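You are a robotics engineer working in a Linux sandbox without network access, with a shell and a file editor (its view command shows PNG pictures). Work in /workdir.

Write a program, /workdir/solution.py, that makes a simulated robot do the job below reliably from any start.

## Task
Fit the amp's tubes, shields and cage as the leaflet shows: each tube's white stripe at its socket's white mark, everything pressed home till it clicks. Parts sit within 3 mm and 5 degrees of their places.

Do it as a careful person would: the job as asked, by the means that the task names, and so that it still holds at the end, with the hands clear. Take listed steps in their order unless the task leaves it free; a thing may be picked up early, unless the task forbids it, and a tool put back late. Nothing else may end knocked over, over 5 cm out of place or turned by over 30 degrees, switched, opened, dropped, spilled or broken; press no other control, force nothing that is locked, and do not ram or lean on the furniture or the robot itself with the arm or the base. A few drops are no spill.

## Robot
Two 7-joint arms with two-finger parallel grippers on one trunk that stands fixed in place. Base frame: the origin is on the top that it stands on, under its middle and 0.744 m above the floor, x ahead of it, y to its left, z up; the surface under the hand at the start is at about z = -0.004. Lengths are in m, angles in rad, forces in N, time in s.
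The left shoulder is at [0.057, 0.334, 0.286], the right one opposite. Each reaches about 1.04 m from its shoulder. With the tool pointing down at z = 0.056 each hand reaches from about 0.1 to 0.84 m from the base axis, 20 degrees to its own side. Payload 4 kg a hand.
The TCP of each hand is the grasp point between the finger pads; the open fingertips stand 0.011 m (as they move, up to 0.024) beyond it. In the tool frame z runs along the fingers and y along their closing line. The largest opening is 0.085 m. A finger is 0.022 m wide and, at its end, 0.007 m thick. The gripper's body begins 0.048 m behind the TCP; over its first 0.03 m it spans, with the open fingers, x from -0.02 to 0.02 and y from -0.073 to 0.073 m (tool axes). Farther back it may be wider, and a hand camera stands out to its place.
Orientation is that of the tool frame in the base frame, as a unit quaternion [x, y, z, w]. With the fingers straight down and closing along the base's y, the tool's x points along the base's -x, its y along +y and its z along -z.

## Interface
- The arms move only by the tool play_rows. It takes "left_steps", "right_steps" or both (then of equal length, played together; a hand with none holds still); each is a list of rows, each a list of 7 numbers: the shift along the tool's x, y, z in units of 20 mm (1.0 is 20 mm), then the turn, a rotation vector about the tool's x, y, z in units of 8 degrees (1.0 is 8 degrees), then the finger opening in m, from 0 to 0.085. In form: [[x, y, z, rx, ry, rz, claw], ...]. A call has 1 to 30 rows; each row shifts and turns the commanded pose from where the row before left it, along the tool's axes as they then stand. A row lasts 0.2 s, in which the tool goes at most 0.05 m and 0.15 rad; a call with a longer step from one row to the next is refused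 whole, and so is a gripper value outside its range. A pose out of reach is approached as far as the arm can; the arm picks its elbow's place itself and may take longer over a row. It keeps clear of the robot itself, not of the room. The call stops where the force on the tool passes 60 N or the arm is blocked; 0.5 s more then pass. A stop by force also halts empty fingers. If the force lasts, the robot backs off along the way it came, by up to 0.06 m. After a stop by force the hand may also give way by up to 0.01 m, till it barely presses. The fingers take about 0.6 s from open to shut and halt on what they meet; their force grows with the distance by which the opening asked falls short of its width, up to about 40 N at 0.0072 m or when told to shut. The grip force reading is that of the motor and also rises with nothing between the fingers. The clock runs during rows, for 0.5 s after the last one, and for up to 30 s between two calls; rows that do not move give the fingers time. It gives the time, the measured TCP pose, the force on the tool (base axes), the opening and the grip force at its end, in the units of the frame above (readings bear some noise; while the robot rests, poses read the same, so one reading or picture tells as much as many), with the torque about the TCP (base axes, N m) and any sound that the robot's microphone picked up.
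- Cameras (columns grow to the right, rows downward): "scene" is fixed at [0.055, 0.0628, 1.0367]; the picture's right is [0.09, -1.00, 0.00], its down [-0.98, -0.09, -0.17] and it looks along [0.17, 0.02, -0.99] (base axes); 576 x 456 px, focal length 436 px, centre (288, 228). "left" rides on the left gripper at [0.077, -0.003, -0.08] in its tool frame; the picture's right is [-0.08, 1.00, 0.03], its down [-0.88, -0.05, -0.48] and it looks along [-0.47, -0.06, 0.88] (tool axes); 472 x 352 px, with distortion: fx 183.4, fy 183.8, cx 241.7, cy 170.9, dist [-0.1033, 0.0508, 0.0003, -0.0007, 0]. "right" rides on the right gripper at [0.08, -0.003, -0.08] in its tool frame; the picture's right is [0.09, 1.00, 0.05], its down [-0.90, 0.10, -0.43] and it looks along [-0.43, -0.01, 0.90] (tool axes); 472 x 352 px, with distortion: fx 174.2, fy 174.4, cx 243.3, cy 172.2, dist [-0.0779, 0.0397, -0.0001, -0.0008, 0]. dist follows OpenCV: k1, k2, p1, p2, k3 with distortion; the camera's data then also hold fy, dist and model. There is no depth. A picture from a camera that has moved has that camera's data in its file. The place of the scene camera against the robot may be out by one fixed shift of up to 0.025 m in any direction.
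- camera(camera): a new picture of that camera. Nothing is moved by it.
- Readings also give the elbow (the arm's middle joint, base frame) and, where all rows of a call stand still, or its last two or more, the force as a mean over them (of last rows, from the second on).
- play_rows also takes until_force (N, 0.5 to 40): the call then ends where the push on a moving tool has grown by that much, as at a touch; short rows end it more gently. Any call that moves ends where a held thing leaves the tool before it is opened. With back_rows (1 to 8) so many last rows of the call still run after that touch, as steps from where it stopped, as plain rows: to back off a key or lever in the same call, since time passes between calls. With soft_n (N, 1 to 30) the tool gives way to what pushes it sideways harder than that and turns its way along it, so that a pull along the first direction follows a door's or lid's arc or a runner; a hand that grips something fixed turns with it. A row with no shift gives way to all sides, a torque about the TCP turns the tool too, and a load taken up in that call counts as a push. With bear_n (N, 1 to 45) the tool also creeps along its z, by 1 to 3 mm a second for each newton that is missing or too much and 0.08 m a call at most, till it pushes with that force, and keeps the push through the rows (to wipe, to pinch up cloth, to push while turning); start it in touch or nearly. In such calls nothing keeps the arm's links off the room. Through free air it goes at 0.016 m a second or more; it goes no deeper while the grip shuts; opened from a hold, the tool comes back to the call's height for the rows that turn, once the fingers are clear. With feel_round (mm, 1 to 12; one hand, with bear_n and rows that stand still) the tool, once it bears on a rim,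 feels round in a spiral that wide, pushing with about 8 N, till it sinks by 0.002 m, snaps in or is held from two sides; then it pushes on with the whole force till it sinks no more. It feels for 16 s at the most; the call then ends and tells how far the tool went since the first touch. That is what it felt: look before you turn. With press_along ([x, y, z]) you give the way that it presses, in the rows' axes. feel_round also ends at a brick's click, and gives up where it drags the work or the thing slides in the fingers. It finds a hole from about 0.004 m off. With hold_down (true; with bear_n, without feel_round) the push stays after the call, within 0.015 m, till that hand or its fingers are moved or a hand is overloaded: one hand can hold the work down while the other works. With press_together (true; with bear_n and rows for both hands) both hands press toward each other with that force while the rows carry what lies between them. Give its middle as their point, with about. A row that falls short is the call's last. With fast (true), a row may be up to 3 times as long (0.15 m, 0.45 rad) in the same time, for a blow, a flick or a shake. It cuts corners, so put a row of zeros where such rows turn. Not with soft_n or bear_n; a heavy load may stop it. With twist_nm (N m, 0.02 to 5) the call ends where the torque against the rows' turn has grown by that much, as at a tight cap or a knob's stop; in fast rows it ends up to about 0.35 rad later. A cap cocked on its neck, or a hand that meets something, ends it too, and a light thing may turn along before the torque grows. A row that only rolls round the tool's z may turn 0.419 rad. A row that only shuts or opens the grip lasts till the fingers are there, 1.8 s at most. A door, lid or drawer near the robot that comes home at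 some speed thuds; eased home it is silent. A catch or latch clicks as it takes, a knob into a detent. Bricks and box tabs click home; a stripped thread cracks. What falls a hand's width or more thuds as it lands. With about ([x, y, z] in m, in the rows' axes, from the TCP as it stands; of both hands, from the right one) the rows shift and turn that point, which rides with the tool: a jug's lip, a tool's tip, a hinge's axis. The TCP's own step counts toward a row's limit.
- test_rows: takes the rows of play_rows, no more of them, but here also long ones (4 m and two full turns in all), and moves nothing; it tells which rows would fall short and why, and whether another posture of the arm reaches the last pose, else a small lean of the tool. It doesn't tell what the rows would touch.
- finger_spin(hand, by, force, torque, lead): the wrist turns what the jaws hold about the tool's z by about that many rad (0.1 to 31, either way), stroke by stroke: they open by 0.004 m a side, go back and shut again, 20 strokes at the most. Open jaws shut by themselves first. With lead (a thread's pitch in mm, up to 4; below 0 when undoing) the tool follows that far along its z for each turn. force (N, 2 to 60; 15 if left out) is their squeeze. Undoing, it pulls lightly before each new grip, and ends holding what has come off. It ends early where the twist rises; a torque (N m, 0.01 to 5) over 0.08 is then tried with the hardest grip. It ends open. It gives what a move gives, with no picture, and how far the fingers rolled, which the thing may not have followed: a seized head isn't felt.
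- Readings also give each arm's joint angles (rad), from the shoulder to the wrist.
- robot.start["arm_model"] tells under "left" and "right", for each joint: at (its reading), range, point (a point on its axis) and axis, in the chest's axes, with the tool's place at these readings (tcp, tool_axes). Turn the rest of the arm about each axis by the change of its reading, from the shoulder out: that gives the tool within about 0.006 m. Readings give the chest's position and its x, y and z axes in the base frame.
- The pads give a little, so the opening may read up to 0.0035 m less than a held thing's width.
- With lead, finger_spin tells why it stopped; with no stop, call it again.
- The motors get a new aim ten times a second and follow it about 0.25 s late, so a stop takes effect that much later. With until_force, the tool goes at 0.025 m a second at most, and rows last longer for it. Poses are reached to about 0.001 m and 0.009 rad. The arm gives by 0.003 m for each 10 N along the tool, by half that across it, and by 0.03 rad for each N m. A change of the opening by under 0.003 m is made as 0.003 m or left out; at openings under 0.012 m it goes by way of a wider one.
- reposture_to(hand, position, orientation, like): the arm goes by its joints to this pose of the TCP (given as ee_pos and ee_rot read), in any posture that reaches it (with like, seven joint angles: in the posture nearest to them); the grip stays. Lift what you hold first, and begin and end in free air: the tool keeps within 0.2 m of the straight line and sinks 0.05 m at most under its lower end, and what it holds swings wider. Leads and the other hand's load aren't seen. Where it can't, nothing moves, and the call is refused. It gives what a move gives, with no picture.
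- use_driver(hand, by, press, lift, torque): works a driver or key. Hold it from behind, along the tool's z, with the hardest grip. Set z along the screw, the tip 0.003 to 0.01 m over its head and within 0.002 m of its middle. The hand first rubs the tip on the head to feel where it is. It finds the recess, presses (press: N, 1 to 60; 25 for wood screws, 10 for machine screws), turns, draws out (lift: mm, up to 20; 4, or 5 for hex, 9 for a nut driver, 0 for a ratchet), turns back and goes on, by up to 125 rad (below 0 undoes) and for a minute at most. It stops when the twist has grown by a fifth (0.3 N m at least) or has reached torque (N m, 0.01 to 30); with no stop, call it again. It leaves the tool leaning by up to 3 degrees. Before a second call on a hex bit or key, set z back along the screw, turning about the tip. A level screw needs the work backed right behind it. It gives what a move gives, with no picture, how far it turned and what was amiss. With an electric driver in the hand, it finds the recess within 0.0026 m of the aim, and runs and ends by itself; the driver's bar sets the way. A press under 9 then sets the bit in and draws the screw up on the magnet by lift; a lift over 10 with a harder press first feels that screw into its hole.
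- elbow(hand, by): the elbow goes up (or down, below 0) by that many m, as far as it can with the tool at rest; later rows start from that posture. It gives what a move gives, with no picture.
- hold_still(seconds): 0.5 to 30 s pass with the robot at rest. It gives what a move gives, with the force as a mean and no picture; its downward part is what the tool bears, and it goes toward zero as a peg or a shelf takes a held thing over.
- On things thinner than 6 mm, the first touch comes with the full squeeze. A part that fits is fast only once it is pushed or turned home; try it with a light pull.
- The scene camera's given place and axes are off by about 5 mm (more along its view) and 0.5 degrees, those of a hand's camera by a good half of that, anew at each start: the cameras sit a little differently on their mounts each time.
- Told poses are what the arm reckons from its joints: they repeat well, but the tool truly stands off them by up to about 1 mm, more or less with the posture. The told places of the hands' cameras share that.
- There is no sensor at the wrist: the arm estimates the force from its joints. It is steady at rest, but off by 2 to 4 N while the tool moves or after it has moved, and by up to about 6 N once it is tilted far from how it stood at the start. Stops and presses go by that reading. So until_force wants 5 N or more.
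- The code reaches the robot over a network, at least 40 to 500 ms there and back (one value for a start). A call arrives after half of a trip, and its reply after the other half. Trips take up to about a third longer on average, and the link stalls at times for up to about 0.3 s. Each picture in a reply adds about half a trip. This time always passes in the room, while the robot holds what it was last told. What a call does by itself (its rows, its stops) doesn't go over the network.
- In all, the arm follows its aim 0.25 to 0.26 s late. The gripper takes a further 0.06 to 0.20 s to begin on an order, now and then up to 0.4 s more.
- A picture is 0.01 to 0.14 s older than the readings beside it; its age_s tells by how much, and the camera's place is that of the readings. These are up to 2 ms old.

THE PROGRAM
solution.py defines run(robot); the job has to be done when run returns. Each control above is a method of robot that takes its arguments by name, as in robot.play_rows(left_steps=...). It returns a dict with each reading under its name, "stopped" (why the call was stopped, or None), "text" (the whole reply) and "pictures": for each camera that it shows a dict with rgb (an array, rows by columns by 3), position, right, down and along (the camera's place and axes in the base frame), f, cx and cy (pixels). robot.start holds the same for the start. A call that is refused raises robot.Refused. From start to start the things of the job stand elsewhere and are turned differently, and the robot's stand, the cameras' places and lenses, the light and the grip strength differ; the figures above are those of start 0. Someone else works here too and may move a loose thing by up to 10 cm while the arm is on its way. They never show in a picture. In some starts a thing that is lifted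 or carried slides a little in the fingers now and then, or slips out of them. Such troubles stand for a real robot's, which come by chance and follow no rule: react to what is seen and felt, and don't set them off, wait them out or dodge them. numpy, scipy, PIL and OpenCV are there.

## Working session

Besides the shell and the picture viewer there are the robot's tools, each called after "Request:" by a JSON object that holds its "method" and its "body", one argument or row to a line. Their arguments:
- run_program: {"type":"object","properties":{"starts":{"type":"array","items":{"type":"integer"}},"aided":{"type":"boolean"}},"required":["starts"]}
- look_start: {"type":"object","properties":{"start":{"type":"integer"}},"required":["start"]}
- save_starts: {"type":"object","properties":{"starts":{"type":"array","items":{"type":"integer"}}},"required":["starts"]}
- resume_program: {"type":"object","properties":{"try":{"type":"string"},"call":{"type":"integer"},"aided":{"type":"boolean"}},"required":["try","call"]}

Start 0 reads:
t: 0.0
left_ee_pos: [0.5076, 0.314, 0.3168]
left_ee_rot: [0.0, 1.0, 0.0, 0.0]
left_ft_force: [0.0, 0.0, 0.0]
left_wrist_torque: [0.0, 0.0, 0.0]
left_width: 0.0853
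left_finger_force: 0.2
left_joint angles: [-0.682, 0.688, -1.386, 1.391, 0.675, 1.593, 2.51]
left_elbow: [0.257, 0.5039, 0.6152]
right_ee_pos: [0.3634, -0.0953, 0.3763]
right_ee_rot: [-0.001, 1.0, -0.001, 0.0]
right_ft_force: [0.0, 0.0, 0.0]
right_wrist_torque: [0.0, 0.0, 0.0]
right_width: 0.0853
right_finger_force: 0.0
right_joint angles: [0.394, 0.183, -0.325, 1.443, 0.059, 1.525, 2.426]
right_elbow: [0.1309, -0.307, 0.6999]
chest position: [0.0, 0.0001, 0.2857]
chest axes: [[1.0, 0.0, 0.0], [0.0, 1.0, 0.0], [0.0, 0.0, 1.0]]
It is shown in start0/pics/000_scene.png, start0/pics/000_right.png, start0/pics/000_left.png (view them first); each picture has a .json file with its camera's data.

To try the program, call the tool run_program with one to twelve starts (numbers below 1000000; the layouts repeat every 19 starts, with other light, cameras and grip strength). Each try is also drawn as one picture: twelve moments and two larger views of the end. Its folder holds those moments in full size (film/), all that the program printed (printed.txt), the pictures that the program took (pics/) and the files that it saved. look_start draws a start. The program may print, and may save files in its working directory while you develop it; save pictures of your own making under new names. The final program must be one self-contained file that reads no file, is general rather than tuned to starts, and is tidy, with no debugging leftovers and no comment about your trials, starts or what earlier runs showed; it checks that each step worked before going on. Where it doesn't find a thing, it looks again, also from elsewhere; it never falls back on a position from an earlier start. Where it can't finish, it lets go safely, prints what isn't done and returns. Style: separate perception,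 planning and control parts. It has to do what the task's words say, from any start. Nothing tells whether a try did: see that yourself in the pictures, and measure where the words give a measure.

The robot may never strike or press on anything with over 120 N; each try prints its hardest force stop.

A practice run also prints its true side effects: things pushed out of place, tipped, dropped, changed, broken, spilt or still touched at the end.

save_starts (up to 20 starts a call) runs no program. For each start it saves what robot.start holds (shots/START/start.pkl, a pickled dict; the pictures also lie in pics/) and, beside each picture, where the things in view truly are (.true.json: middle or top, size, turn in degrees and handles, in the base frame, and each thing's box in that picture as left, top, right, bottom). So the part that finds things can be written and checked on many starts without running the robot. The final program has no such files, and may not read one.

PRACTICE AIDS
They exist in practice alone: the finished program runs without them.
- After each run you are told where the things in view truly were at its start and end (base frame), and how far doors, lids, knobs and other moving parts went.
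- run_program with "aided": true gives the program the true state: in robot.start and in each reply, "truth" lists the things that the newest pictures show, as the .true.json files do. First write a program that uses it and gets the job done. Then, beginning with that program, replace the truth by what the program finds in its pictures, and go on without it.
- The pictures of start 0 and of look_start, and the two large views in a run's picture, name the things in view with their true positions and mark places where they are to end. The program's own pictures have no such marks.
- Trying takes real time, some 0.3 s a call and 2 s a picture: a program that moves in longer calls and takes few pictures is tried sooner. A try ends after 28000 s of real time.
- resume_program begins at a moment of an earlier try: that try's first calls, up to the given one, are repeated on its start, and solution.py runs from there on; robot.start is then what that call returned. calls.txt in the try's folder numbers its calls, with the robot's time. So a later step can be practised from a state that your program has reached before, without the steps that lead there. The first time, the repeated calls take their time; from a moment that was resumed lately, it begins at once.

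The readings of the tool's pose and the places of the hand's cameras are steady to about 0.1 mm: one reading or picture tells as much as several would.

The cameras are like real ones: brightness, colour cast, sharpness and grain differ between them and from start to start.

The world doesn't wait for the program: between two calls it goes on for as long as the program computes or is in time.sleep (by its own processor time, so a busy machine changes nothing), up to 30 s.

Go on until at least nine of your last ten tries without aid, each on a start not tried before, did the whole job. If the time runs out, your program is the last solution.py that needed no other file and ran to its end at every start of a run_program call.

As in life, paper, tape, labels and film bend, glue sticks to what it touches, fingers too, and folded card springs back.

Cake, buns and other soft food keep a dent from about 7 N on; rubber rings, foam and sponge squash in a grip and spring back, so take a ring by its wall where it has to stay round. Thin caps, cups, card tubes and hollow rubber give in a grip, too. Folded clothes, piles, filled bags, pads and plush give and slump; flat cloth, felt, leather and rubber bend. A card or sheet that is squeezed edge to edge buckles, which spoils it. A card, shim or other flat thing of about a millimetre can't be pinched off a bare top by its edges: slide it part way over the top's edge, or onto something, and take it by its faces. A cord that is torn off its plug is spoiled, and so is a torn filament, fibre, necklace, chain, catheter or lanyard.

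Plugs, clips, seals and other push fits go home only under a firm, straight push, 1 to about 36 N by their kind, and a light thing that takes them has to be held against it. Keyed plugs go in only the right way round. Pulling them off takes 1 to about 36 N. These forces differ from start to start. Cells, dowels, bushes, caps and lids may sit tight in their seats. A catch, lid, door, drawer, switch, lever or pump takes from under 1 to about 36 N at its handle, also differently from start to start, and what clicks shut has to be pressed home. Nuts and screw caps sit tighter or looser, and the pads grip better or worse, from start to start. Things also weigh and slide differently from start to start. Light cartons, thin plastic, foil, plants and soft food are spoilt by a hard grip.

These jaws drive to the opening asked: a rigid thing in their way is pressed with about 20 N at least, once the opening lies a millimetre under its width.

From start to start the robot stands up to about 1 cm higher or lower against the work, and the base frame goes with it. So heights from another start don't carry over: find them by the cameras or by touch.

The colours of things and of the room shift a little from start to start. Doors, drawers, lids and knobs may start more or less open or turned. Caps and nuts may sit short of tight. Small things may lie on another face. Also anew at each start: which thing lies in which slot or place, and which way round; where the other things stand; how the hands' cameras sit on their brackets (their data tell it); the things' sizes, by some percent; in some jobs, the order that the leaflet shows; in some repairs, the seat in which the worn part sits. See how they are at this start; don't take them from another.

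```bash
cd /workdir; ls -laR . | head -50; cat start0/pics/*.json; nproc; free -g; python3 -c "import cv2, numpy, scipy; print(cv2.__version__, numpy.__version__, scipy.__version__)"
```

```text
.:
total 16
drwxr-xr-x  4 agent agent 4096 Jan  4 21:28 .
drwxr-xr-x 22 root  root  4096 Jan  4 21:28 ..
drwxr-xr-x  2 agent agent 4096 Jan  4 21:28 pics
drwxr-xr-x  3 agent agent 4096 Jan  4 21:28 start0

./pics:
total 8
drwxr-xr-x 2 agent agent 4096 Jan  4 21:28 .
drwxr-xr-x 4 agent agent 4096 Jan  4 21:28 ..

./start0:
total 12
drwxr-xr-x 3 agent agent 4096 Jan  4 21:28 .
drwxr-xr-x 4 agent agent 4096 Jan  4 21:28 ..
drwxr-xr-x 2 agent agent 4096 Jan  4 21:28 pics

./start0/pics:
total 864
drwxr-xr-x 2 agent agent   4096 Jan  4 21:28 .
drwxr-xr-x 3 agent agent   4096 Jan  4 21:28 ..
-rw-r--r-- 1 agent agent    279 Jan  1  1970 000_left.json
-rw-r--r-- 1 agent agent 229383 Jan  1  1970 000_left.png
-rw-r--r-- 1 agent agent    279 Jan  1  1970 000_right.json
-rw-r--r-- 1 agent agent 247709 Jan  1  1970 000_right.png
-rw-r--r-- 1 agent agent    196 Jan  1  1970 000_scene.json
-rw-r--r-- 1 agent agent 379721 Jan  1  1970 000_scene.png
{"position": [0.4304, 0.3116, 0.3965], "right": [0.0769, 0.9967, -0.0271], "down": [0.8769, -0.0547, 0.4776], "along": [0.4745, -0.0605, -0.8782], "f": 183.4, "cx": 241.7, "cy": 170.9, "fy": 183.8, "dist": [-0.1033, 0.0508, 0.0003, -0.0007, 0], "model": "radial", "age_s": 0.034}{"position": [0.2847, -0.0984, 0.457], "right": [-0.0883, 0.9948, -0.051], "down": [0.8962, 0.1018, 0.4318], "along": [0.4348, -0.0076, -0.9006], "f": 174.2, "cx": 243.3, "cy": 172.2, "fy": 174.4, "dist": [-0.0779, 0.0397, -0.0001, -0.0008, 0], "model": "radial", "age_s": 0.023}{"position": [0.055, 0.0628, 1.0367], "right": [0.0899, -0.996, 0.0], "down": [-0.9812, -0.0886, -0.1714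], "along": [0.1707, 0.0154, -0.9852], "f": 435.7, "cx": 288.0, "cy": 228.0, "age_s": 0.075}2
               total        used        free      shared  buff/cache   available
Mem:               3           0           3           0           0           3
Swap:              0           0           0
4.12.0 2.3.5 1.16.1
```

View /workdir/start0/pics/000_scene.png

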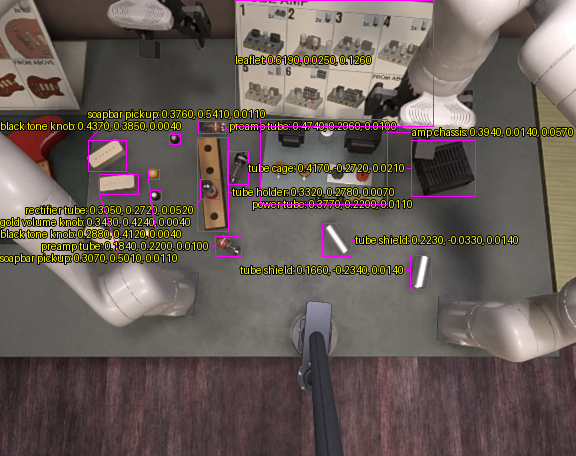

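View /workdir/start0/pics/000_right.png

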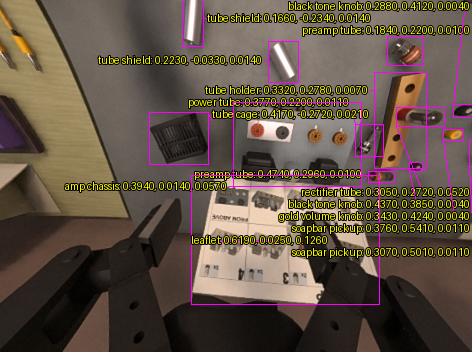

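View /workdir/start0/pics/000_left.png

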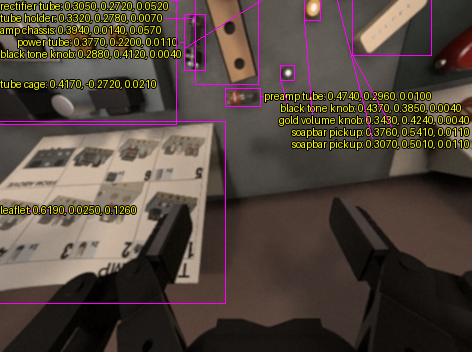

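Request:
{"method": "save_starts", "body": {
  "starts": [0,1,2,3,4,5,6,7,8,9,10,11,12,13,14,15,16,17,18]
}}

```text
shots/0: start.pkl, pics/000_scene.true.json, pics/000_right.true.json, pics/000_left.true.json
shots/1: start.pkl, pics/000_scene.true.json, pics/000_right.true.json, pics/000_left.true.json
shots/2: start.pkl, pics/000_scene.true.json, pics/000_right.true.json, pics/000_left.true.json
shots/3: start.pkl, pics/000_scene.true.json, pics/000_right.true.json, pics/000_left.true.json
shots/4: start.pkl, pics/000_scene.true.json, pics/000_right.true.json, pics/000_left.true.json
shots/5: start.pkl, pics/000_scene.true.json, pics/000_right.true.json, pics/000_left.true.json
shots/6: start.pkl, pics/000_scene.true.json, pics/000_right.true.json, pics/000_left.true.json
shots/7: start.pkl, pics/000_scene.true.json, pics/000_right.true.json, pics/000_left.true.json
shots/8: start.pkl, pics/000_scene.true.json, pics/000_right.true.json, pics/000_left.true.json
shots/9: start.pkl, pics/000_scene.true.json, pics/000_right.true.json, pics/000_left.true.json
shots/10: start.pkl, pics/000_scene.true.json, pics/000_right.true.json, pics/000_left.true.json
shots/11: start.pkl, pics/000_scene.true.json, pics/000_right.true.json, pics/000_left.true.json
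shots/12: start.pkl, pics/000_scene.true.json, pics/000_right.true.json, pics/000_left.true.json
shots/13: start.pkl, pics/000_scene.true.json, pics/000_right.true.json, pics/000_left.true.json
shots/14: start.pkl, pics/000_scene.true.json, pics/000_right.true.json, pics/000_left.true.json
shots/15: start.pkl, pics/000_scene.true.json, pics/000_right.true.json, pics/000_left.true.json
shots/16: start.pkl, pics/000_scene.true.json, pics/000_right.true.json, pics/000_left.true.json
shots/17: start.pkl, pics/000_scene.true.json, pics/000_right.true.json, pics/000_left.true.json
shots/18: start.pkl, pics/000_scene.true.json, pics/000_right.true.json, pics/000_left.true.json
```

Request:
{"method": "look_start", "body": {
  "start": 1
}}

```text
t: 0.0
left_ee_pos: [0.4492, 0.0956, 0.3016]
left_ee_rot: [-0.003, 1.0, -0.001, -0.001]
left_ft_force: [0.0, 0.0, 0.0]
left_wrist_torque: [0.0, 0.0, 0.0]
left_width: 0.0852
left_finger_force: 0.0
left_joint angles: [0.197, 0.408, -0.517, 1.419, 0.201, 1.368, 2.417]
left_elbow: [0.222, 0.304, 0.6731]
right_ee_pos: [0.5041, -0.3027, 0.3004]
right_ee_rot: [0.0, 1.0, 0.0, 0.001]
right_ft_force: [0.0, 0.0, 0.0]
right_wrist_torque: [0.0, 0.0, 0.0]
right_width: 0.0852
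right_finger_force: 0.1
right_joint angles: [-0.672, 0.707, -1.398, 1.442, 0.695, 1.557, 2.457]
right_elbow: [0.264, -0.5059, 0.61]
chest position: [0.0001, 0.0, 0.2858]
chest axes: [[1.0, 0.0002, 0.0], [-0.0002, 1.0, 0.0], [0.0, 0.0, 1.0]]
pictures: runs/002_start1/pics/000_scene.png, runs/002_start1/pics/000_right.png, runs/002_start1/pics/000_left.png
```

```bash
cd /workdir; ls shots/0 shots/0/pics; cat shots/0/pics/000_scene.true.json; python3 -c "
import pickle
d=pickle.load(open('shots/0/start.pkl','rb'))
for k,v in d.items():
    if k=='pictures':
        for c,p in v.items(): print(c,{a:(b if a!='rgb' else b.shape) for a,b in p.items()})
    else: print(k,v)
"
```

```text
shots/0:
pics
start.pkl

shots/0/pics:
000_left.json
000_left.png
000_left.true.json
000_right.json
000_right.png
000_right.true.json
000_scene.json
000_scene.png
000_scene.true.json
{"time_s": 0.0, "things": [{"name": "preamp tube", "centre": [0.184, 0.22, 0.01], "size": [0.028, 0.028, 0.068], "yaw": -36.0, "tilt": 92, "foot_top_z": [-0.007, 0.027], "box": [215, 236, 241, 256]}, {"name": "preamp tube", "centre": [0.474, 0.296, 0.01], "size": [0.028, 0.028, 0.068], "yaw": 171.0, "tilt": 92, "foot_top_z": [-0.007, 0.027], "box": [198, 121, 225, 133]}, {"name": "power tube", "centre": [0.377, 0.22, 0.011], "size": [0.03, 0.03, 0.085], "yaw": -109.0, "tilt": 91, "foot_top_z": [-0.009, 0.031], "box": [227, 151, 248, 184]}, {"name": "rectifier tube", "centre": [0.305, 0.272, 0.052], "size": [0.031, 0.031, 0.091], "yaw": 63.0, "tilt": 0, "foot_top_z": [0.006, 0.097], "box": [200, 179, 219, 199]}, {"name": "tube shield", "centre": [0.223, -0.033, 0.014], "size": [0.035, 0.035, 0.073], "yaw": 39.0, "tilt": 90, "foot_top_z": [-0.004, 0.031], "box": [322, 223, 351, 256]}, {"name": "tube shield", "centre":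 [0.166, -0.234, 0.014], "size": [0.035, 0.035, 0.073], "yaw": -9.0, "tilt": 90, "foot_top_z": [-0.004, 0.031], "box": [410, 255, 431, 289]}, {"name": "tube cage", "centre": [0.417, -0.272, 0.021], "size": [0.11, 0.05, 0.1], "yaw": 110.0, "tilt": 90, "foot_top_z": [-0.004, 0.046], "box": [411, 140, 475, 196]}, {"name": "black tone knob", "centre": [0.437, 0.385, 0.004], "size": [0.024, 0.024, 0.015], "yaw": -61.0, "tilt": 0, "foot_top_z": [-0.004, 0.011], "box": [169, 134, 180, 144]}, {"name": "amp chassis", "centre": [0.394, 0.014, 0.057], "size": [0.284, 0.175, 0.122], "yaw": -90.0, "tilt": 0, "foot_top_z": [-0.004, 0.118], "box": [260, 119, 387, 204]}, {"name": "tube holder", "centre": [0.332, 0.278, 0.007], "size": [0.057, 0.227, 0.021], "yaw": -78.0, "tilt": 0, "foot_top_z": [-0.004, 0.017], "box": [197, 137, 228, 231]}, {"name": "gold volume knob", "centre": [0.343, 0.424, 0.004], "size": [0.024, 0.024, 0.015], "yaw": -95.0, "tilt": 0, "foot_top_z": [-0.004, 0.011], "box": [148, 169, 159, 179]}, {"name": "leaflet", "centre": [0.619, 0.025, 0.126], "size": [0.412, 0.189, 0.26], "yaw": -90.0, "tilt": 0, "foot_top_z": [-0.004, 0.256], "box": [235, 0, 433, 126]}, {"name": "black tone knob", "centre": [0.288, 0.412, 0.004], "size": [0.024, 0.024, 0.015], "yaw": -110.0, "tilt": 0, "foot_top_z": [-0.004, 0.011], "box": [150, 190, 161, 201]}, {"name": "soapbar pickup", "centre": [0.376, 0.541, 0.011], "size": [0.034, 0.084, 0.03], "yaw": 41.0, "tilt": 0, "foot_top_z": [-0.004, 0.026], "box": [88, 140, 126, 171]}, {"name": "soapbar pickup", "centre": [0.307, 0.501, 0.011], "size": [0.034, 0.084, 0.03], "yaw": 13.0, "tilt": 0, "foot_top_z": [-0.004, 0.026], "box": [99, 174, 138, 194]}]}stopped None
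text t: 0.0
left_ee_pos: [0.5076, 0.314, 0.3168]
left_ee_rot: [0.0, 1.0, 0.0, 0.0]
left_ft_force: [0.0, 0.0, 0.0]
left_wrist_torque: [0.0, 0.0, 0.0]
left_width: 0.0853
left_finger_force: 0.2
left_joint angles: [-0.682, 0.688, -1.386, 1.391, 0.675, 1.593, 2.51]
left_elbow: [0.257, 0.5039, 0.6152]
right_ee_pos: [0.3634, -0.0953, 0.3763]
right_ee_rot: [-0.001, 1.0, -0.001, 0.0]
right_ft_force: [0.0, 0.0, 0.0]
right_wrist_torque: [0.0, 0.0, 0.0]
right_width: 0.0853
right_finger_force: 0.0
right_joint angles: [0.394, 0.183, -0.325, 1.443, 0.059, 1.525, 2.426]
right_elbow: [0.1309, -0.307, 0.6999]
chest position: [0.0, 0.0001, 0.2857]
chest axes: [[1.0, 0.0, 0.0], [0.0, 1.0, 0.0], [0.0, 0.0, 1.0]]
t 0.0
left_ee_pos [0.5076, 0.314, 0.3168]
left_ee_rot [0.0, 1.0, 0.0, 0.0]
left_ft_force [0.0, 0.0, 0.0]
left_wrist_torque [0.0, 0.0, 0.0]
left_width 0.0853
left_finger_force 0.2
left_joint angles [-0.682, 0.688, -1.386, 1.391, 0.675, 1.593, 2.51]
left_elbow [0.257, 0.5039, 0.6152]
right_ee_pos [0.3634, -0.0953, 0.3763]
right_ee_rot [-0.001, 1.0, -0.001, 0.0]
right_ft_force [0.0, 0.0, 0.0]
right_wrist_torque [0.0, 0.0, 0.0]
right_width 0.0853
right_finger_force 0.0
right_joint angles [0.394, 0.183, -0.325, 1.443, 0.059, 1.525, 2.426]
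right_elbow [0.1309, -0.307, 0.6999]
chest position [0.0, 0.0001, 0.2857]
chest axes [[1.0, 0.0, 0.0], [0.0, 1.0, 0.0], [0.0, 0.0, 1.0]]
scene {'position': array([0.055 , 0.0628, 1.0367]), 'right': array([ 0.0899, -0.996 ,  0.    ]), 'down': array([-0.9812, -0.0886, -0.1714]), 'along': array([ 0.1707,  0.0154, -0.9852]), 'f': 435.7, 'cx': 288.0, 'cy': 228.0, 'age_s': 0.075, 'rgb': (456, 576, 3)}
right {'position': array([ 0.2847, -0.0984,  0.457 ]), 'right': array([-0.0883,  0.9948, -0.051 ]), 'down': array([0.8962, 0.1018, 0.4318]), 'along': array([ 0.4348, -0.0076, -0.9006]), 'f': 174.2, 'cx': 243.3, 'cy': 172.2, 'fy': 174.4, 'dist': array([-0.0779,  0.0397, -0.0001, -0.0008,  0.    ]), 'model': 'radial', 'age_s': 0.023, 'rgb': (352, 472, 3)}
left {'position': array([0.4304, 0.3116, 0.3965]), 'right': array([ 0.0769,  0.9967, -0.0271]), 'down': array([ 0.8769, -0.0547,  0.4776]), 'along': array([ 0.4745, -0.0605, -0.8782]), 'f': 183.4, 'cx': 241.7, 'cy': 170.9, 'fy': 183.8, 'dist': array([-0.1033,  0.0508,  0.0003, -0.0007,  0.    ]), 'model': 'radial', 'age_s': 0.034, 'rgb': (352, 472, 3)}
arm_model {'left': {'at': [-0.68277, 0.68836, -1.38597, 1.39033, 0.67509, 1.59383, 2.50943], 'range': [[-3.05433, 3.05433], [-2.19911, 2.19911], [-3.05433, 3.05433], [0.03491, 2.53073], [-3.05433, 3.05433], [-2.04204, 2.04204], [-3.05433, 3.05433]], 'point': [[0.06, 0.33, -0.1283], [0.0566, 0.3342, 0.0], [0.1563, 0.4235, 0.1625], [0.257, 0.5038, 0.3289], [0.4221, 0.3769, 0.3379], [0.5075, 0.3142, 0.3404], [0.5075, 0.3141, 0.1729]], 'axis': [[0.0, 0.0, -1.0], [-0.631, 0.7758, 0.0], [0.4929, 0.4009, 0.7722], [0.4729, 0.6216, -0.6245], [0.807, -0.5901, 0.0237], [0.5902, 0.8072, 0.0003], [0.0007, -0.0001, -1.0]], 'slides': [False, False, False, False, False, False, False], 'tcp': [0.5077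, 0.314, 0.0309], 'tool_axes': [[-1.0, -0.0008, -0.0007], [-0.0008, 1.0, -0.0001], [0.0007, -0.0001, -1.0]]}, 'right': {'at': [0.3941, 0.18326, -0.32533, 1.44304, 0.05899, 1.52594, 2.42548], 'range': [[-3.05433, 3.05433], [-2.19911, 2.19911], [-3.05433, 3.05433], [0.03491, 2.53073], [-3.05433, 3.05433], [-2.04204, 2.04204], [-3.05433, 3.05433]], 'point': [[0.06, -0.33, -0.1283], [0.0621, -0.335, 0.0], [0.0999, -0.3261, 0.2069], [0.1312, -0.3066, 0.4141], [0.2839, -0.165, 0.4049], [0.3636, -0.0953, 0.4], [0.3634, -0.0954, 0.2326]], 'axis': [[0.0, 0.0, 1.0], [-0.384, 0.9233, 0.0], [-0.1683, -0.07, -0.9832], [-0.654, 0.7542, 0.0583], [-0.753, -0.6564, 0.046], [-0.6572, 0.7538, -0.0006], [0.0004, 0.0012, 1.0]], 'slides': [False, False, False, False, False, False, False], 'tcp': [0.3633, -0.0955, 0.0905], 'tool_axes': [[-1.0, -0.0009, 0.0004], [-0.0009, 1.0, -0.0012], [-0.0004, -0.0012, -1.0]]}}
```

View /workdir/runs/002_start1/pics/000_scene.png

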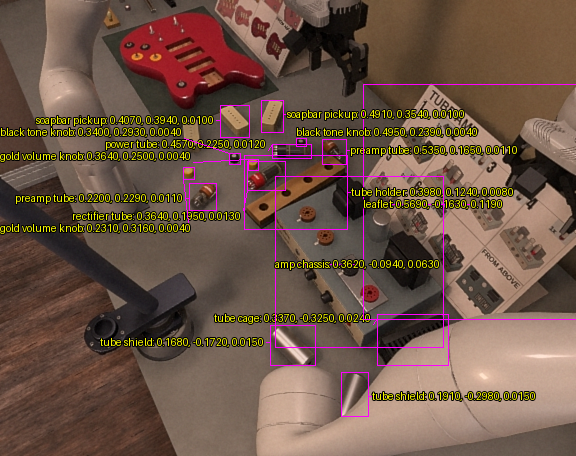

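```bash
cd /workdir; mkdir -p v dev; cat > dev/sheet.py <<'E'
import pickle, cv2, numpy as np, json
ims=[]
for s in range(19):
    d=pickle.load(open(f'shots/{s}/start.pkl','rb'))
    p=d['pictures']['scene']
    print(s,p['position'],p['along'],p['f'],p['rgb'].shape,p.get('dist'),d['left_ee_pos'],d['right_ee_pos'], [ (d['pictures'][h]['rgb'].shape,d['pictures'][h]['f']) for h in ('left','right')])
    im=cv2.resize(p['rgb'][:,:,::-1],(576,456)).copy()
    cv2.putText(im,str(s),(5,25),0,1,(0,255,255),2)
    ims.append(im)
ims+= [np.zeros_like(ims[0])]*5
for k in range(4):
    a=ims[k*6:k*6+6]
    cv2.imwrite(f'v/sheet{k}.png',np.vstack([np.hstack(a[:3]),np.hstack(a[3:])]))
E
python3 dev/sheet.py
python3 - <<'E'
import json
for s in range(19):
    seen={}
    for c in ('scene','left','right'):
        for t in json.load(open(f'/workdir/shots/{s}/pics/000_{c}.true.json'))['things']:
            seen.setdefault((t['name'],tuple(t['centre'])),(t,[]))[1].append(c[0])
    print('---',s)
    for (n,c),(t,cs) in sorted(seen.items()):
        if 'tube' in n or n in('amp chassis','leaflet'): print(' ',n,c,t['size'],t['yaw'],t['tilt'],t['foot_top_z'],''.join(cs), {k:v for k,v in t.items() if k not in ('name','centre','size','yaw','tilt','foot_top_z','box')} or '')
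E
```

```text
0 [0.055  0.0628 1.0367] [ 0.1707  0.0154 -0.9852] 435.7 (456, 576, 3) None [0.5076, 0.314, 0.3168] [0.3634, -0.0953, 0.3763] [((352, 472, 3), 183.4), ((352, 472, 3), 174.2)]
1 [-0.0433 -0.466   0.8751] [ 0.3497  0.4827 -0.8029] 501.8 (456, 576, 3) None [0.4492, 0.0956, 0.3016] [0.5041, -0.3027, 0.3004] [((352, 472, 3), 196.5), ((352, 472, 3), 206.8)]
2 [-0.2176 -0.387   0.7619] [ 0.4615  0.533  -0.7091] 477.3 (456, 576, 3) None [0.4282, 0.336, 0.3362] [0.3686, -0.0752, 0.3284] [((352, 472, 3), 176.3), ((352, 472, 3), 159.4)]
3 [-0.282  -0.6436  1.2349] [ 0.4145  0.4398 -0.7967] 626.4 (456, 576, 3) None [0.4457, 0.1141, 0.2857] [0.3799, -0.2585, 0.3592] [((352, 472, 3), 173.6), ((352, 472, 3), 145.5)]
4 [-0.3018 -0.4716  0.7567] [ 0.5616  0.5085 -0.6527] 553.4 (456, 576, 3) None [0.3527, 0.1302, 0.3783] [0.5085, -0.1918, 0.2787] [((352, 472, 3), 181.5), ((352, 472, 3), 210.1)]
5 [-0.0016  0.9045  0.4518] [ 0.2511 -0.9037 -0.3468] 608.1 (456, 576, 3) None [0.4739, 0.2661, 0.354] [0.3674, -0.0789, 0.3528] [((352, 472, 3), 195.6), ((352, 472, 3), 208.6)]
6 [-0.046  -1.2404  0.4301] [ 0.2386  0.9475 -0.2131] 626.4 (456, 576, 3) None [0.431, 0.1599, 0.3032] [0.4142, -0.1998, 0.3845] [((352, 472, 3), 171.9), ((352, 472, 3), 160.9)]
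7 [-0.0936 -0.104   1.0165] [ 0.341   0.1243 -0.9318] 503.2 (456, 576, 3) None [0.478, 0.2578, 0.2756] [0.3506, -0.1365, 0.3786] [((352, 472, 3), 197.1), ((352, 472, 3), 146.5)]
8 [ 0.0965 -0.8887  0.426 ] [ 0.1868  0.9334 -0.3064] 539.2 (456, 576, 3) None [0.4049, 0.218, 0.3486] [0.5003, -0.2118, 0.2999] [((352, 472, 3), 150.9), ((352, 472, 3), 195.8)]
9 [-0.2187  1.1203  0.4703] [ 0.369  -0.896  -0.2471] 626.4 (456, 576, 3) None [0.4232, 0.1806, 0.2849] [0.3607, -0.1067, 0.3706] [((352, 472, 3), 167.1), ((352, 472, 3), 166.4)]
10 [-0.2226  0.2099  1.3065] [ 0.3437 -0.1539 -0.9264] 603.3 (456, 576, 3) None [0.4198, 0.1889, 0.2992] [0.4935, -0.2276, 0.2889] [((352, 472, 3), 163.3), ((352, 472, 3), 171.6)]
11 [0.0178 0.0395 1.0687] [ 0.2532 -0.0199 -0.9672] 605.6 (456, 576, 3) None [0.468, 0.2769, 0.3026] [0.4408, -0.1303, 0.2793] [((352, 472, 3), 184.6), ((352, 472, 3), 200.3)]
12 [-0.2969 -0.4234  0.7497] [ 0.5319  0.5468 -0.6466] 611.9 (456, 576, 3) None [0.4281, 0.335, 0.2986] [0.3664, -0.0861, 0.3704] [((352, 472, 3), 159.1), ((352, 472, 3), 161.6)]
13 [0.0031 0.1037 1.0981] [ 0.1928  0.0065 -0.9812] 570.4 (456, 576, 3) None [0.3566, 0.2901, 0.3735] [0.3765, -0.0011, 0.2748] [((352, 472, 3), 157.6), ((352, 472, 3), 204.9)]
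14 [-0.1487  0.3029  0.9178] [ 0.4344 -0.3214 -0.8414] 453.6 (456, 576, 3) None [0.4336, 0.1542, 0.3046] [0.4511, -0.3035, 0.3185] [((352, 472, 3), 168.1), ((352, 472, 3), 181.0)]
15 [-0.1696  0.343   0.8977] [ 0.444  -0.3535 -0.8233] 538.3 (456, 576, 3) None [0.4306, 0.161, 0.3297] [0.4193, -0.1887, 0.3185] [((352, 472, 3), 179.3), ((352, 472, 3), 184.8)]
16 [-0.0859  0.0169  0.7805] [ 0.442   0.1008 -0.8914] 244.2 (456, 576, 3) None [0.3898, 0.4408, 0.3446] [0.3712, 0.0607, 0.2459] [((352, 472, 3), 177.8), ((352, 472, 3), 165.8)]
17 [-0.031  -0.1554  1.0048] [ 0.2808  0.1435 -0.949 ] 525.3 (456, 576, 3) None [0.4315, 0.1579, 0.2986] [0.4728, -0.2682, 0.2868] [((352, 472, 3), 187.6), ((352, 472, 3), 169.5)]
18 [0.0479 0.0613 1.0287] [ 0.2258 -0.0779 -0.9711] 481.9 (456, 576, 3) None [0.4335, 0.1523, 0.3472] [0.4257, -0.174, 0.3569] [((352, 472, 3), 159.4), ((352, 472, 3), 185.1)]
--- 0
  amp chassis (0.394, 0.014, 0.057) [0.284, 0.175, 0.122] -90.0 0 [-0.004, 0.118] slr 
  leaflet (0.619, 0.025, 0.126) [0.412, 0.189, 0.26] -90.0 0 [-0.004, 0.256] slr 
  power tube (0.377, 0.22, 0.011) [0.03, 0.03, 0.085] -109.0 91 [-0.009, 0.031] slr 
  preamp tube (0.184, 0.22, 0.01) [0.028, 0.028, 0.068] -36.0 92 [-0.007, 0.027] slr 
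  preamp tube (0.474, 0.296, 0.01) [0.028, 0.028, 0.068] 171.0 92 [-0.007, 0.027] slr 
  rectifier tube (0.305, 0.272, 0.052) [0.031, 0.031, 0.091] 63.0 0 [0.006, 0.097] slr 
  tube cage (0.417, -0.272, 0.021) [0.11, 0.05, 0.1] 110.0 90 [-0.004, 0.046] slr 
  tube holder (0.332, 0.278, 0.007) [0.057, 0.227, 0.021] -78.0 0 [-0.004, 0.017] slr 
  tube shield (0.166, -0.234, 0.014) [0.035, 0.035, 0.073] -9.0 90 [-0.004, 0.031] slr 
  tube shield (0.223, -0.033, 0.014) [0.035, 0.035, 0.073] 39.0 90 [-0.004, 0.031] slr 
--- 1
  amp chassis (0.362, -0.094, 0.063) [0.308, 0.19, 0.133] -96.0 0 [-0.004, 0.129] slr 
  leaflet (0.569, -0.163, 0.119) [0.389, 0.179, 0.246] -97.0 0 [-0.004, 0.242] slr 
  power tube (0.457, 0.225, 0.012) [0.033, 0.033, 0.092] 55.0 91 [-0.007, 0.032] slr 
  preamp tube (0.22, 0.229, 0.011) [0.03, 0.03, 0.073] -82.0 92 [-0.007, 0.03] slr 
  preamp tube (0.535, 0.165, 0.011) [0.03, 0.03, 0.073] -16.0 92 [-0.007, 0.03] slr 
  rectifier tube (0.364, 0.195, 0.013) [0.034, 0.034, 0.099] 87.0 91 [-0.008, 0.033] slr 
  tube cage (0.337, -0.325, 0.024) [0.119, 0.054, 0.109] 167.0 90 [-0.004, 0.051] slr 
  tube holder (0.398, 0.124, 0.008) [0.062, 0.247, 0.023] -87.0 0 [-0.004, 0.019] slr 
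  tube shield (0.168, -0.172, 0.015) [0.038, 0.038, 0.079] -83.0 90 [-0.004, 0.035] slr 
  tube shield (0.191, -0.298, 0.015) [0.038, 0.038, 0.079] 30.0 90 [-0.004, 0.035] slr 
--- 2
  amp chassis (0.39, 0.076, 0.054) [0.291, 0.179, 0.125] -96.0 0 [-0.008, 0.117] slr 
  leaflet (0.64, 0.05, 0.117) [0.397, 0.182, 0.251] -96.0 0 [-0.008, 0.242] slr 
  power tube (0.413, 0.295, 0.045) [0.031, 0.031, 0.087] 178.0 0 [0.002, 0.089] slr 
  preamp tube (0.215, 0.351, 0.006) [0.029, 0.029, 0.069] -90.0 92 [-0.012, 0.023] slr 
  preamp tube (0.47, 0.286, 0.036) [0.029, 0.029, 0.069] -147.0 0 [0.002, 0.071] slr 
  rectifier tube (0.528, 0.277, 0.049) [0.032, 0.032, 0.094] -3.0 0 [0.002, 0.095] slr 
  tube cage (0.376, -0.155, 0.017) [0.113, 0.051, 0.103] 19.0 90 [-0.008, 0.043] slr 
  tube holder (0.442, 0.29, 0.002) [0.058, 0.233, 0.021] -99.0 0 [-0.008, 0.013] slr 
  tube shield (0.105, -0.12, 0.01) [0.036, 0.036, 0.075] 60.0 90 [-0.008, 0.028] slr 
  tube shield (0.112, -0.212, 0.01) [0.036, 0.036, 0.075] 39.0 90 [-0.008, 0.028] slr 
--- 3
  amp chassis (0.379, -0.069, 0.064) [0.324, 0.2, 0.139] -101.0 0 [-0.005, 0.134] slr 
  leaflet (0.611, -0.088, 0.121) [0.4, 0.183, 0.252] -98.0 0 [-0.005, 0.247] slr 
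  power tube (0.376, 0.278, 0.012) [0.035, 0.035, 0.097] -38.0 91 [-0.009, 0.032] slr 
  preamp tube (0.177, 0.126, 0.01) [0.032, 0.032, 0.077] -80.0 92 [-0.009, 0.03] slr 
  preamp tube (0.413, 0.249, 0.01) [0.032, 0.032, 0.077] -82.0 92 [-0.009, 0.03] slr 
  rectifier tube (0.324, 0.177, 0.058) [0.036, 0.036, 0.104] -28.0 0 [0.006, 0.11] slr 
  tube cage (0.402, -0.381, 0.023) [0.125, 0.057, 0.114] 18.0 90 [-0.005, 0.052] slr 
  tube holder (0.356, 0.176, 0.007) [0.065, 0.259, 0.024] -92.0 0 [-0.005, 0.019] slr 
  tube shield (0.144, -0.128, 0.015) [0.04, 0.04, 0.083] 147.0 90 [-0.005, 0.035] slr 
  tube shield (0.215, -0.327, 0.015) [0.04, 0.04, 0.083] -125.0 90 [-0.005, 0.035] slr 
--- 4
  amp chassis (0.348, -0.033, 0.061) [0.299, 0.184, 0.129] -95.0 0 [-0.003, 0.126] slr 
  leaflet (0.554, -0.071, 0.129) [0.418, 0.192, 0.264] -95.0 0 [-0.003, 0.261] slr 
  power tube (0.425, 0.164, 0.013) [0.032, 0.032, 0.089] 68.0 91 [-0.007, 0.032] slr 
  preamp tube (0.222, 0.274, 0.012) [0.029, 0.029, 0.071] -112.0 92 [-0.006, 0.03] slr 
  preamp tube (0.534, 0.214, 0.012) [0.029, 0.029, 0.071] 101.0 92 [-0.006, 0.03] slr 
  rectifier tube (0.289, 0.221, 0.056) [0.033, 0.033, 0.096] -160.0 0 [0.008, 0.104] slr 
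  tube cage (0.336, -0.278, 0.024) [0.116, 0.053, 0.106] 51.0 90 [-0.003, 0.05] slr 
  tube holder (0.319, 0.219, 0.008) [0.06, 0.239, 0.022] -94.0 0 [-0.003, 0.019] slr 
  tube shield (0.104, -0.105, 0.016) [0.037, 0.037, 0.077] -74.0 90 [-0.003, 0.034] slr 
  tube shield (0.112, -0.221, 0.016) [0.037, 0.037, 0.077] 95.0 90 [-0.003, 0.034] slr 
--- 5
  amp chassis (0.36, 0.007, 0.057) [0.297, 0.183, 0.128] -92.0 0 [-0.007, 0.121] slr 
  leaflet (0.594, 0.017, 0.123) [0.409, 0.188, 0.258] -94.0 0 [-0.007, 0.252] slr 
  power tube (0.395, 0.288, 0.048) [0.032, 0.032, 0.089] 27.0 0 [0.004, 0.092] slr 
  preamp tube (0.166, 0.316, 0.008) [0.029, 0.029, 0.071] -167.0 92 [-0.01, 0.026] slr 
  preamp tube (0.425, 0.369, 0.008) [0.029, 0.029, 0.071] 91.0 92 [-0.01, 0.026] slr 
  rectifier tube (0.314, 0.249, 0.009) [0.033, 0.033, 0.096] -103.0 91 [-0.01, 0.029] slr 
  tube cage (0.409, -0.272, 0.02) [0.115, 0.052, 0.105] -64.0 90 [-0.007, 0.046] slr 
  tube holder (0.365, 0.293, 0.004) [0.059, 0.238, 0.022] -100.0 0 [-0.007, 0.015] slr 
  tube shield (0.183, -0.004, 0.012) [0.037, 0.037, 0.076] -162.0 90 [-0.007, 0.03] slr 
  tube shield (0.257, -0.221, 0.012) [0.037, 0.037, 0.076] -85.0 90 [-0.007, 0.03] slr 
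--- 6
  amp chassis (0.351, -0.03, 0.066) [0.314, 0.194, 0.135] -86.0 0 [-0.001, 0.134] slr 
  leaflet (0.597, -0.017, 0.127) [0.407, 0.187, 0.257] -86.0 0 [-0.001, 0.256] slr 
  power tube (0.381, 0.254, 0.015) [0.033, 0.033, 0.094] -104.0 91 [-0.005, 0.035] slr 
  preamp tube (0.139, 0.17, 0.014) [0.031, 0.031, 0.075] -90.0 92 [-0.005, 0.033] slr 
  preamp tube (0.465, 0.248, 0.014) [0.031, 0.031, 0.075] -100.0 92 [-0.005, 0.033] slr 
  rectifier tube (0.282, 0.265, 0.015) [0.035, 0.035, 0.101] -102.0 91 [-0.005, 0.036] slr 
  tube cage (0.373, -0.345, 0.026) [0.121, 0.055, 0.111] 58.0 90 [-0.001, 0.054] slr 
  tube holder (0.345, 0.186, 0.01) [0.063, 0.251, 0.023] -84.0 0 [-0.001, 0.022] slr 
  tube shield (0.042, -0.198, 0.018) [0.039, 0.039, 0.081] 33.0 90 [-0.001, 0.038] slr 
  tube shield (0.189, -0.158, 0.018) [0.039, 0.039, 0.081] 126.0 90 [-0.001, 0.038] slr 
--- 7
  amp chassis (0.349, -0.024, 0.057) [0.31, 0.191, 0.133] -93.0 0 [-0.009, 0.124] slr 
  leaflet (0.6, -0.039, 0.13) [0.439, 0.201, 0.278] -93.0 0 [-0.009, 0.268] slr 
  power tube (0.307, 0.197, 0.048) [0.033, 0.033, 0.092] -11.0 0 [0.002, 0.094] slr 
  preamp tube (0.232, 0.269, 0.006) [0.031, 0.031, 0.074] -106.0 92 [-0.013, 0.024] slr 
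  preamp tube (0.466, 0.296, 0.006) [0.031, 0.031, 0.074] -100.0 92 [-0.013, 0.024] slr 
  rectifier tube (0.365, 0.304, 0.007) [0.034, 0.034, 0.1] 104.0 91 [-0.013, 0.028] slr 
  tube cage (0.335, -0.296, 0.018) [0.12, 0.055, 0.109] 42.0 90 [-0.009, 0.045] slr 
  tube holder (0.277, 0.201, 0.002) [0.062, 0.248, 0.023] -97.0 0 [-0.009, 0.013] slr 
  tube shield (0.109, -0.218, 0.01) [0.038, 0.038, 0.079] 175.0 90 [-0.009, 0.029] slr 
  tube shield (0.144, -0.082, 0.01) [0.038, 0.038, 0.079] 34.0 90 [-0.009, 0.029] slr 
--- 8
  amp chassis (0.361, 0.02, 0.058) [0.28, 0.173, 0.12] -101.0 0 [-0.002, 0.118] slr 
  leaflet (0.602, 0.021, 0.132) [0.424, 0.195, 0.268] -88.0 0 [-0.002, 0.266] slr 
  power tube (0.304, 0.248, 0.05) [0.03, 0.03, 0.084] -11.0 0 [0.008, 0.091] slr 
  preamp tube (0.189, 0.246, 0.011) [0.028, 0.028, 0.067] 155.0 92 [-0.005, 0.028] slr 
  preamp tube (0.48, 0.268, 0.011) [0.028, 0.028, 0.067] -49.0 92 [-0.005, 0.028] slr 
  rectifier tube (0.36, 0.249, 0.053) [0.031, 0.031, 0.09] 55.0 0 [0.008, 0.098] slr 
  tube cage (0.44, -0.325, 0.023) [0.108, 0.049, 0.099] 175.0 90 [-0.002, 0.047] slr 
  tube holder (0.332, 0.249, 0.008) [0.056, 0.224, 0.021] -88.0 0 [-0.002, 0.018] slr 
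  tube shield (0.183, -0.176, 0.015) [0.035, 0.035, 0.072] -117.0 90 [-0.002, 0.033] slr 
  tube shield (0.207, -0.265, 0.015) [0.035, 0.035, 0.072] -161.0 90 [-0.002, 0.033] slr 
--- 9
  amp chassis (0.37, 0.003, 0.062) [0.3, 0.185, 0.129] -96.0 0 [-0.002, 0.127] slr 
  leaflet (0.617, -0.014, 0.126) [0.407, 0.187, 0.257] -96.0 0 [-0.002, 0.255] slr 
  power tube (0.388, 0.293, 0.013) [0.032, 0.032, 0.089] 66.0 91 [-0.006, 0.033] slr 
  preamp tube (0.244, 0.244, 0.012) [0.03, 0.03, 0.071] -5.0 92 [-0.006, 0.031] slr 
  preamp tube (0.488, 0.264, 0.012) [0.03, 0.03, 0.071] -128.0 92 [-0.006, 0.031] slr 
  rectifier tube (0.304, 0.194, 0.014) [0.033, 0.033, 0.096] 116.0 91 [-0.01, 0.038] slr 
  tube cage (0.407, -0.286, 0.024) [0.116, 0.053, 0.106] 164.0 90 [-0.002, 0.051] slr 
  tube holder (0.383, 0.241, 0.009) [0.06, 0.24, 0.022] -103.0 0 [-0.002, 0.02] slr 
  tube shield (0.16, -0.181, 0.017) [0.037, 0.037, 0.077] -105.0 90 [-0.002, 0.035] slr 
  tube shield (0.275, -0.209, 0.017) [0.037, 0.037, 0.077] 98.0 90 [-0.002, 0.035] slr 
--- 10
  amp chassis (0.312, -0.006, 0.058) [0.297, 0.183, 0.128] -88.0 0 [-0.006, 0.122] slr 
  leaflet (0.534, -0.057, 0.127) [0.42, 0.193, 0.265] -85.0 0 [-0.006, 0.26] slr 
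  power tube (0.271, 0.294, 0.01) [0.032, 0.032, 0.089] 87.0 91 [-0.013, 0.032] slr 
  preamp tube (0.102, 0.19, 0.009) [0.029, 0.029, 0.071] 156.0 92 [-0.009, 0.026] slr 
  preamp tube (0.366, 0.16, 0.009) [0.029, 0.029, 0.071] 90.0 92 [-0.012, 0.029] slr 
  rectifier tube (0.187, 0.253, 0.01) [0.033, 0.033, 0.096] 104.0 91 [-0.01, 0.03] slr 
  tube cage (0.344, -0.279, 0.02) [0.115, 0.053, 0.105] 166.0 90 [-0.006, 0.047] slr 
  tube holder (0.241, 0.221, 0.005) [0.059, 0.238, 0.022] -73.0 0 [-0.006, 0.016] slr 
  tube shield (0.185, -0.2, 0.013) [0.037, 0.037, 0.076] -115.0 90 [-0.006, 0.031] slr 
  tube shield (0.205, -0.339, 0.013) [0.037, 0.037, 0.076] -7.0 90 [-0.006, 0.031] slr 
--- 11
  amp chassis (0.363, 0.005, 0.061) [0.312, 0.193, 0.134] -88.0 0 [-0.006, 0.129] slr 
  leaflet (0.614, 0.014, 0.132) [0.437, 0.2, 0.276] -88.0 0 [-0.006, 0.27] slr 
  power tube (0.376, 0.326, 0.01) [0.033, 0.033, 0.093] -129.0 91 [-0.01, 0.03] slr 
  preamp tube (0.271, 0.305, 0.009) [0.031, 0.031, 0.074] 53.0 92 [-0.01, 0.028] slr 
  preamp tube (0.483, 0.269, 0.009) [0.031, 0.031, 0.074] 156.0 92 [-0.009, 0.028] slr 
  rectifier tube (0.314, 0.19, 0.011) [0.034, 0.034, 0.101] -95.0 91 [-0.01, 0.031] slr 
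  tube cage (0.443, -0.293, 0.022) [0.121, 0.055, 0.11] 79.0 90 [-0.006, 0.049] slr 
  tube holder (0.342, 0.24, 0.006) [0.062, 0.25, 0.023] -88.0 0 [-0.006, 0.017] slr 
  tube shield (0.214, -0.263, 0.014) [0.039, 0.039, 0.08] -4.0 90 [-0.006, 0.033] slr 
  tube shield (0.216, -0.136, 0.034) [0.039, 0.039, 0.08] -70.0 0 [-0.006, 0.074] slr 
--- 12
  amp chassis (0.342, 0.047, 0.057) [0.293, 0.18, 0.126] -85.0 0 [-0.006, 0.12] slr 
  leaflet (0.579, -0.015, 0.128) [0.425, 0.195, 0.269] -88.0 0 [-0.006, 0.262] slr 
  power tube (0.328, 0.274, 0.048) [0.031, 0.031, 0.087] -8.0 0 [0.004, 0.091] slr 
  preamp tube (0.165, 0.245, 0.008) [0.029, 0.029, 0.07] -139.0 92 [-0.01, 0.026] slr 
  preamp tube (0.388, 0.311, 0.008) [0.029, 0.029, 0.07] -108.0 92 [-0.01, 0.026] slr 
  rectifier tube (0.274, 0.355, 0.01) [0.032, 0.032, 0.094] -43.0 91 [-0.008, 0.027] slr 
  tube cage (0.379, -0.181, 0.02) [0.113, 0.052, 0.103] 1.0 90 [-0.006, 0.045] slr 
  tube holder (0.299, 0.277, 0.004) [0.059, 0.234, 0.021] -98.0 0 [-0.006, 0.015] slr 
  tube shield (0.094, -0.102, 0.012) [0.036, 0.036, 0.075] 132.0 90 [-0.006, 0.03] slr 
  tube shield (0.185, -0.181, 0.012) [0.036, 0.036, 0.075] -143.0 90 [-0.006, 0.03] slr 
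--- 13
  amp chassis (0.336, 0.096, 0.06) [0.314, 0.194, 0.135] -85.0 0 [-0.008, 0.127] slr 
  leaflet (0.548, 0.245, 0.119) [0.401, 0.184, 0.254] -87.0 0 [-0.008, 0.246] slr 
  power tube (0.218, 0.322, 0.05) [0.034, 0.034, 0.094] -46.0 0 [0.003, 0.097] slr 
  preamp tube (0.14, 0.212, 0.008) [0.031, 0.031, 0.075] -59.0 92 [-0.011, 0.026] slr 
  preamp tube (0.273, 0.403, 0.008) [0.031, 0.031, 0.075] -123.0 92 [-0.011, 0.026] slr 
  rectifier tube (0.28, 0.325, 0.054) [0.035, 0.035, 0.101] -3.0 0 [0.003, 0.104] slr 
  tube cage (0.584, -0.117, 0.02) [0.122, 0.056, 0.111] 80.0 90 [-0.008, 0.048] slr 
  tube holder (0.249, 0.324, 0.004) [0.063, 0.251, 0.023] -88.0 0 [-0.008, 0.015] slr 
  tube shield (0.095, -0.165, 0.012) [0.039, 0.039, 0.081] 96.0 90 [-0.008, 0.031] slr 
  tube shield (0.149, -0.026, 0.012) [0.039, 0.039, 0.081] -42.0 90 [-0.008, 0.031] slr 
--- 14
  amp chassis (0.369, -0.048, 0.059) [0.288, 0.178, 0.124] -86.0 0 [-0.002, 0.121] slr 
  leaflet (0.594, 0.025, 0.121) [0.389, 0.179, 0.246] -88.0 0 [-0.002, 0.243] slr 
  power tube (0.29, 0.185, 0.051) [0.031, 0.031, 0.086] 60.0 0 [0.008, 0.094] slr 
  preamp tube (0.137, 0.163, 0.011) [0.028, 0.028, 0.069] -43.0 92 [-0.006, 0.029] slr 
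  preamp tube (0.464, 0.249, 0.011) [0.028, 0.028, 0.069] -99.0 92 [-0.006, 0.029] slr 
  rectifier tube (0.234, 0.231, 0.013) [0.032, 0.032, 0.093] -99.0 91 [-0.007, 0.033] slr 
  tube cage (0.463, -0.326, 0.023) [0.111, 0.051, 0.102] 93.0 90 [-0.002, 0.048] slr 
  tube holder (0.267, 0.167, 0.008) [0.058, 0.23, 0.021] -53.0 0 [-0.002, 0.019] slr 
  tube shield (0.158, -0.162, 0.015) [0.036, 0.036, 0.074] 68.0 90 [-0.002, 0.033] slr 
  tube shield (0.226, -0.339, 0.015) [0.036, 0.036, 0.074] -150.0 90 [-0.002, 0.033] slr 
--- 15
  amp chassis (0.344, 0.036, 0.058) [0.286, 0.176, 0.123] -86.0 0 [-0.004, 0.119] slr 
  leaflet (0.595, 0.054, 0.137) [0.445, 0.204, 0.281] -86.0 0 [-0.004, 0.277] slr 
  power tube (0.317, 0.271, 0.011) [0.03, 0.03, 0.085] -92.0 91 [-0.007, 0.029] slr 
  preamp tube (0.184, 0.223, 0.01) [0.028, 0.028, 0.068] -106.0 92 [-0.007, 0.027] slr 
  preamp tube (0.456, 0.216, 0.01) [0.028, 0.028, 0.068] 165.0 92 [-0.007, 0.027] slr 
  rectifier tube (0.233, 0.303, 0.052) [0.031, 0.031, 0.092] 61.0 0 [0.006, 0.098] slr 
  tube cage (0.456, -0.269, 0.021) [0.111, 0.051, 0.101] 16.0 90 [-0.004, 0.047] slr 
  tube holder (0.261, 0.309, 0.007) [0.057, 0.229, 0.021] -79.0 0 [-0.004, 0.017] slr 
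  tube shield (0.189, -0.223, 0.014) [0.035, 0.035, 0.073] 108.0 90 [-0.004, 0.032] slr 
  tube shield (0.315, -0.197, 0.014) [0.035, 0.035, 0.073] -19.0 90 [-0.004, 0.032] slr 
--- 16
  amp chassis (0.369, 0.098, 0.053) [0.282, 0.174, 0.121] -90.0 0 [-0.008, 0.113] slr 
  leaflet (0.58, 0.051, 0.125) [0.42, 0.193, 0.265] -91.0 0 [-0.008, 0.258] slr 
  power tube (0.365, 0.409, 0.007) [0.03, 0.03, 0.084] -123.0 91 [-0.011, 0.025] slr 
  preamp tube (0.296, 0.406, 0.006) [0.028, 0.028, 0.067] 17.0 92 [-0.011, 0.023] slr 
  preamp tube (0.516, 0.412, 0.006) [0.028, 0.028, 0.067] 119.0 92 [-0.011, 0.023] slr 
  rectifier tube (0.341, 0.325, 0.047) [0.031, 0.031, 0.091] 144.0 0 [0.002, 0.093] slr 
  tube cage (0.37, -0.133, 0.017) [0.109, 0.05, 0.1] -28.0 90 [-0.008, 0.042] slr 
  tube holder (0.369, 0.326, 0.003) [0.056, 0.226, 0.021] -88.0 0 [-0.008, 0.013] slr 
  tube shield (0.108, 0.038, 0.01) [0.035, 0.035, 0.072] -157.0 90 [-0.008, 0.027] slr 
  tube shield (0.134, -0.155, 0.01) [0.035, 0.035, 0.072] 29.0 90 [-0.008, 0.027] slr 
--- 17
  amp chassis (0.344, -0.023, 0.056) [0.291, 0.18, 0.125] -95.0 0 [-0.006, 0.119] slr 
  leaflet (0.577, -0.008, 0.129) [0.428, 0.196, 0.271] -88.0 0 [-0.006, 0.264] slr 
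  power tube (0.315, 0.275, 0.009) [0.031, 0.031, 0.087] -102.0 91 [-0.01, 0.027] slr 
  preamp tube (0.153, 0.159, 0.008) [0.029, 0.029, 0.069] 135.0 92 [-0.01, 0.025] slr 
  preamp tube (0.44, 0.183, 0.008) [0.029, 0.029, 0.069] 157.0 92 [-0.013, 0.028] slr 
  rectifier tube (0.248, 0.162, 0.009) [0.032, 0.032, 0.094] -95.0 91 [-0.01, 0.028] slr 
  tube cage (0.3, -0.335, 0.019) [0.113, 0.051, 0.103] 148.0 90 [-0.006, 0.045] slr 
  tube holder (0.306, 0.218, 0.004) [0.058, 0.233, 0.021] -88.0 0 [-0.006, 0.015] slr 
  tube shield (0.051, -0.204, 0.012) [0.036, 0.036, 0.075] 68.0 90 [-0.006, 0.03] slr 
  tube shield (0.177, -0.12, 0.012) [0.036, 0.036, 0.075] 67.0 90 [-0.006, 0.03] slr 
--- 18
  amp chassis (0.364, 0.012, 0.062) [0.322, 0.199, 0.139] -88.0 0 [-0.008, 0.131] slr 
  leaflet (0.624, 0.028, 0.115) [0.389, 0.178, 0.246] -89.0 0 [-0.008, 0.238] slr 
  power tube (0.381, 0.253, 0.052) [0.034, 0.034, 0.096] 55.0 0 [0.004, 0.1] slr 
  preamp tube (0.222, 0.211, 0.008) [0.032, 0.032, 0.077] 94.0 92 [-0.012, 0.027] slr 
  preamp tube (0.465, 0.197, 0.008) [0.032, 0.032, 0.077] -88.0 92 [-0.015, 0.031] slr 
  rectifier tube (0.238, 0.108, 0.01) [0.035, 0.035, 0.104] -30.0 91 [-0.015, 0.034] slr 
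  tube cage (0.425, -0.34, 0.021) [0.125, 0.057, 0.114] 83.0 90 [-0.008, 0.049] slr 
  tube holder (0.349, 0.256, 0.004) [0.064, 0.258, 0.024] -94.0 0 [-0.008, 0.016] slr 
  tube shield (0.189, -0.325, 0.012) [0.04, 0.04, 0.083] -10.0 90 [-0.008, 0.032] slr 
  tube shield (0.217, -0.161, 0.012) [0.04, 0.04, 0.083] -89.0 90 [-0.008, 0.032] slr 
```

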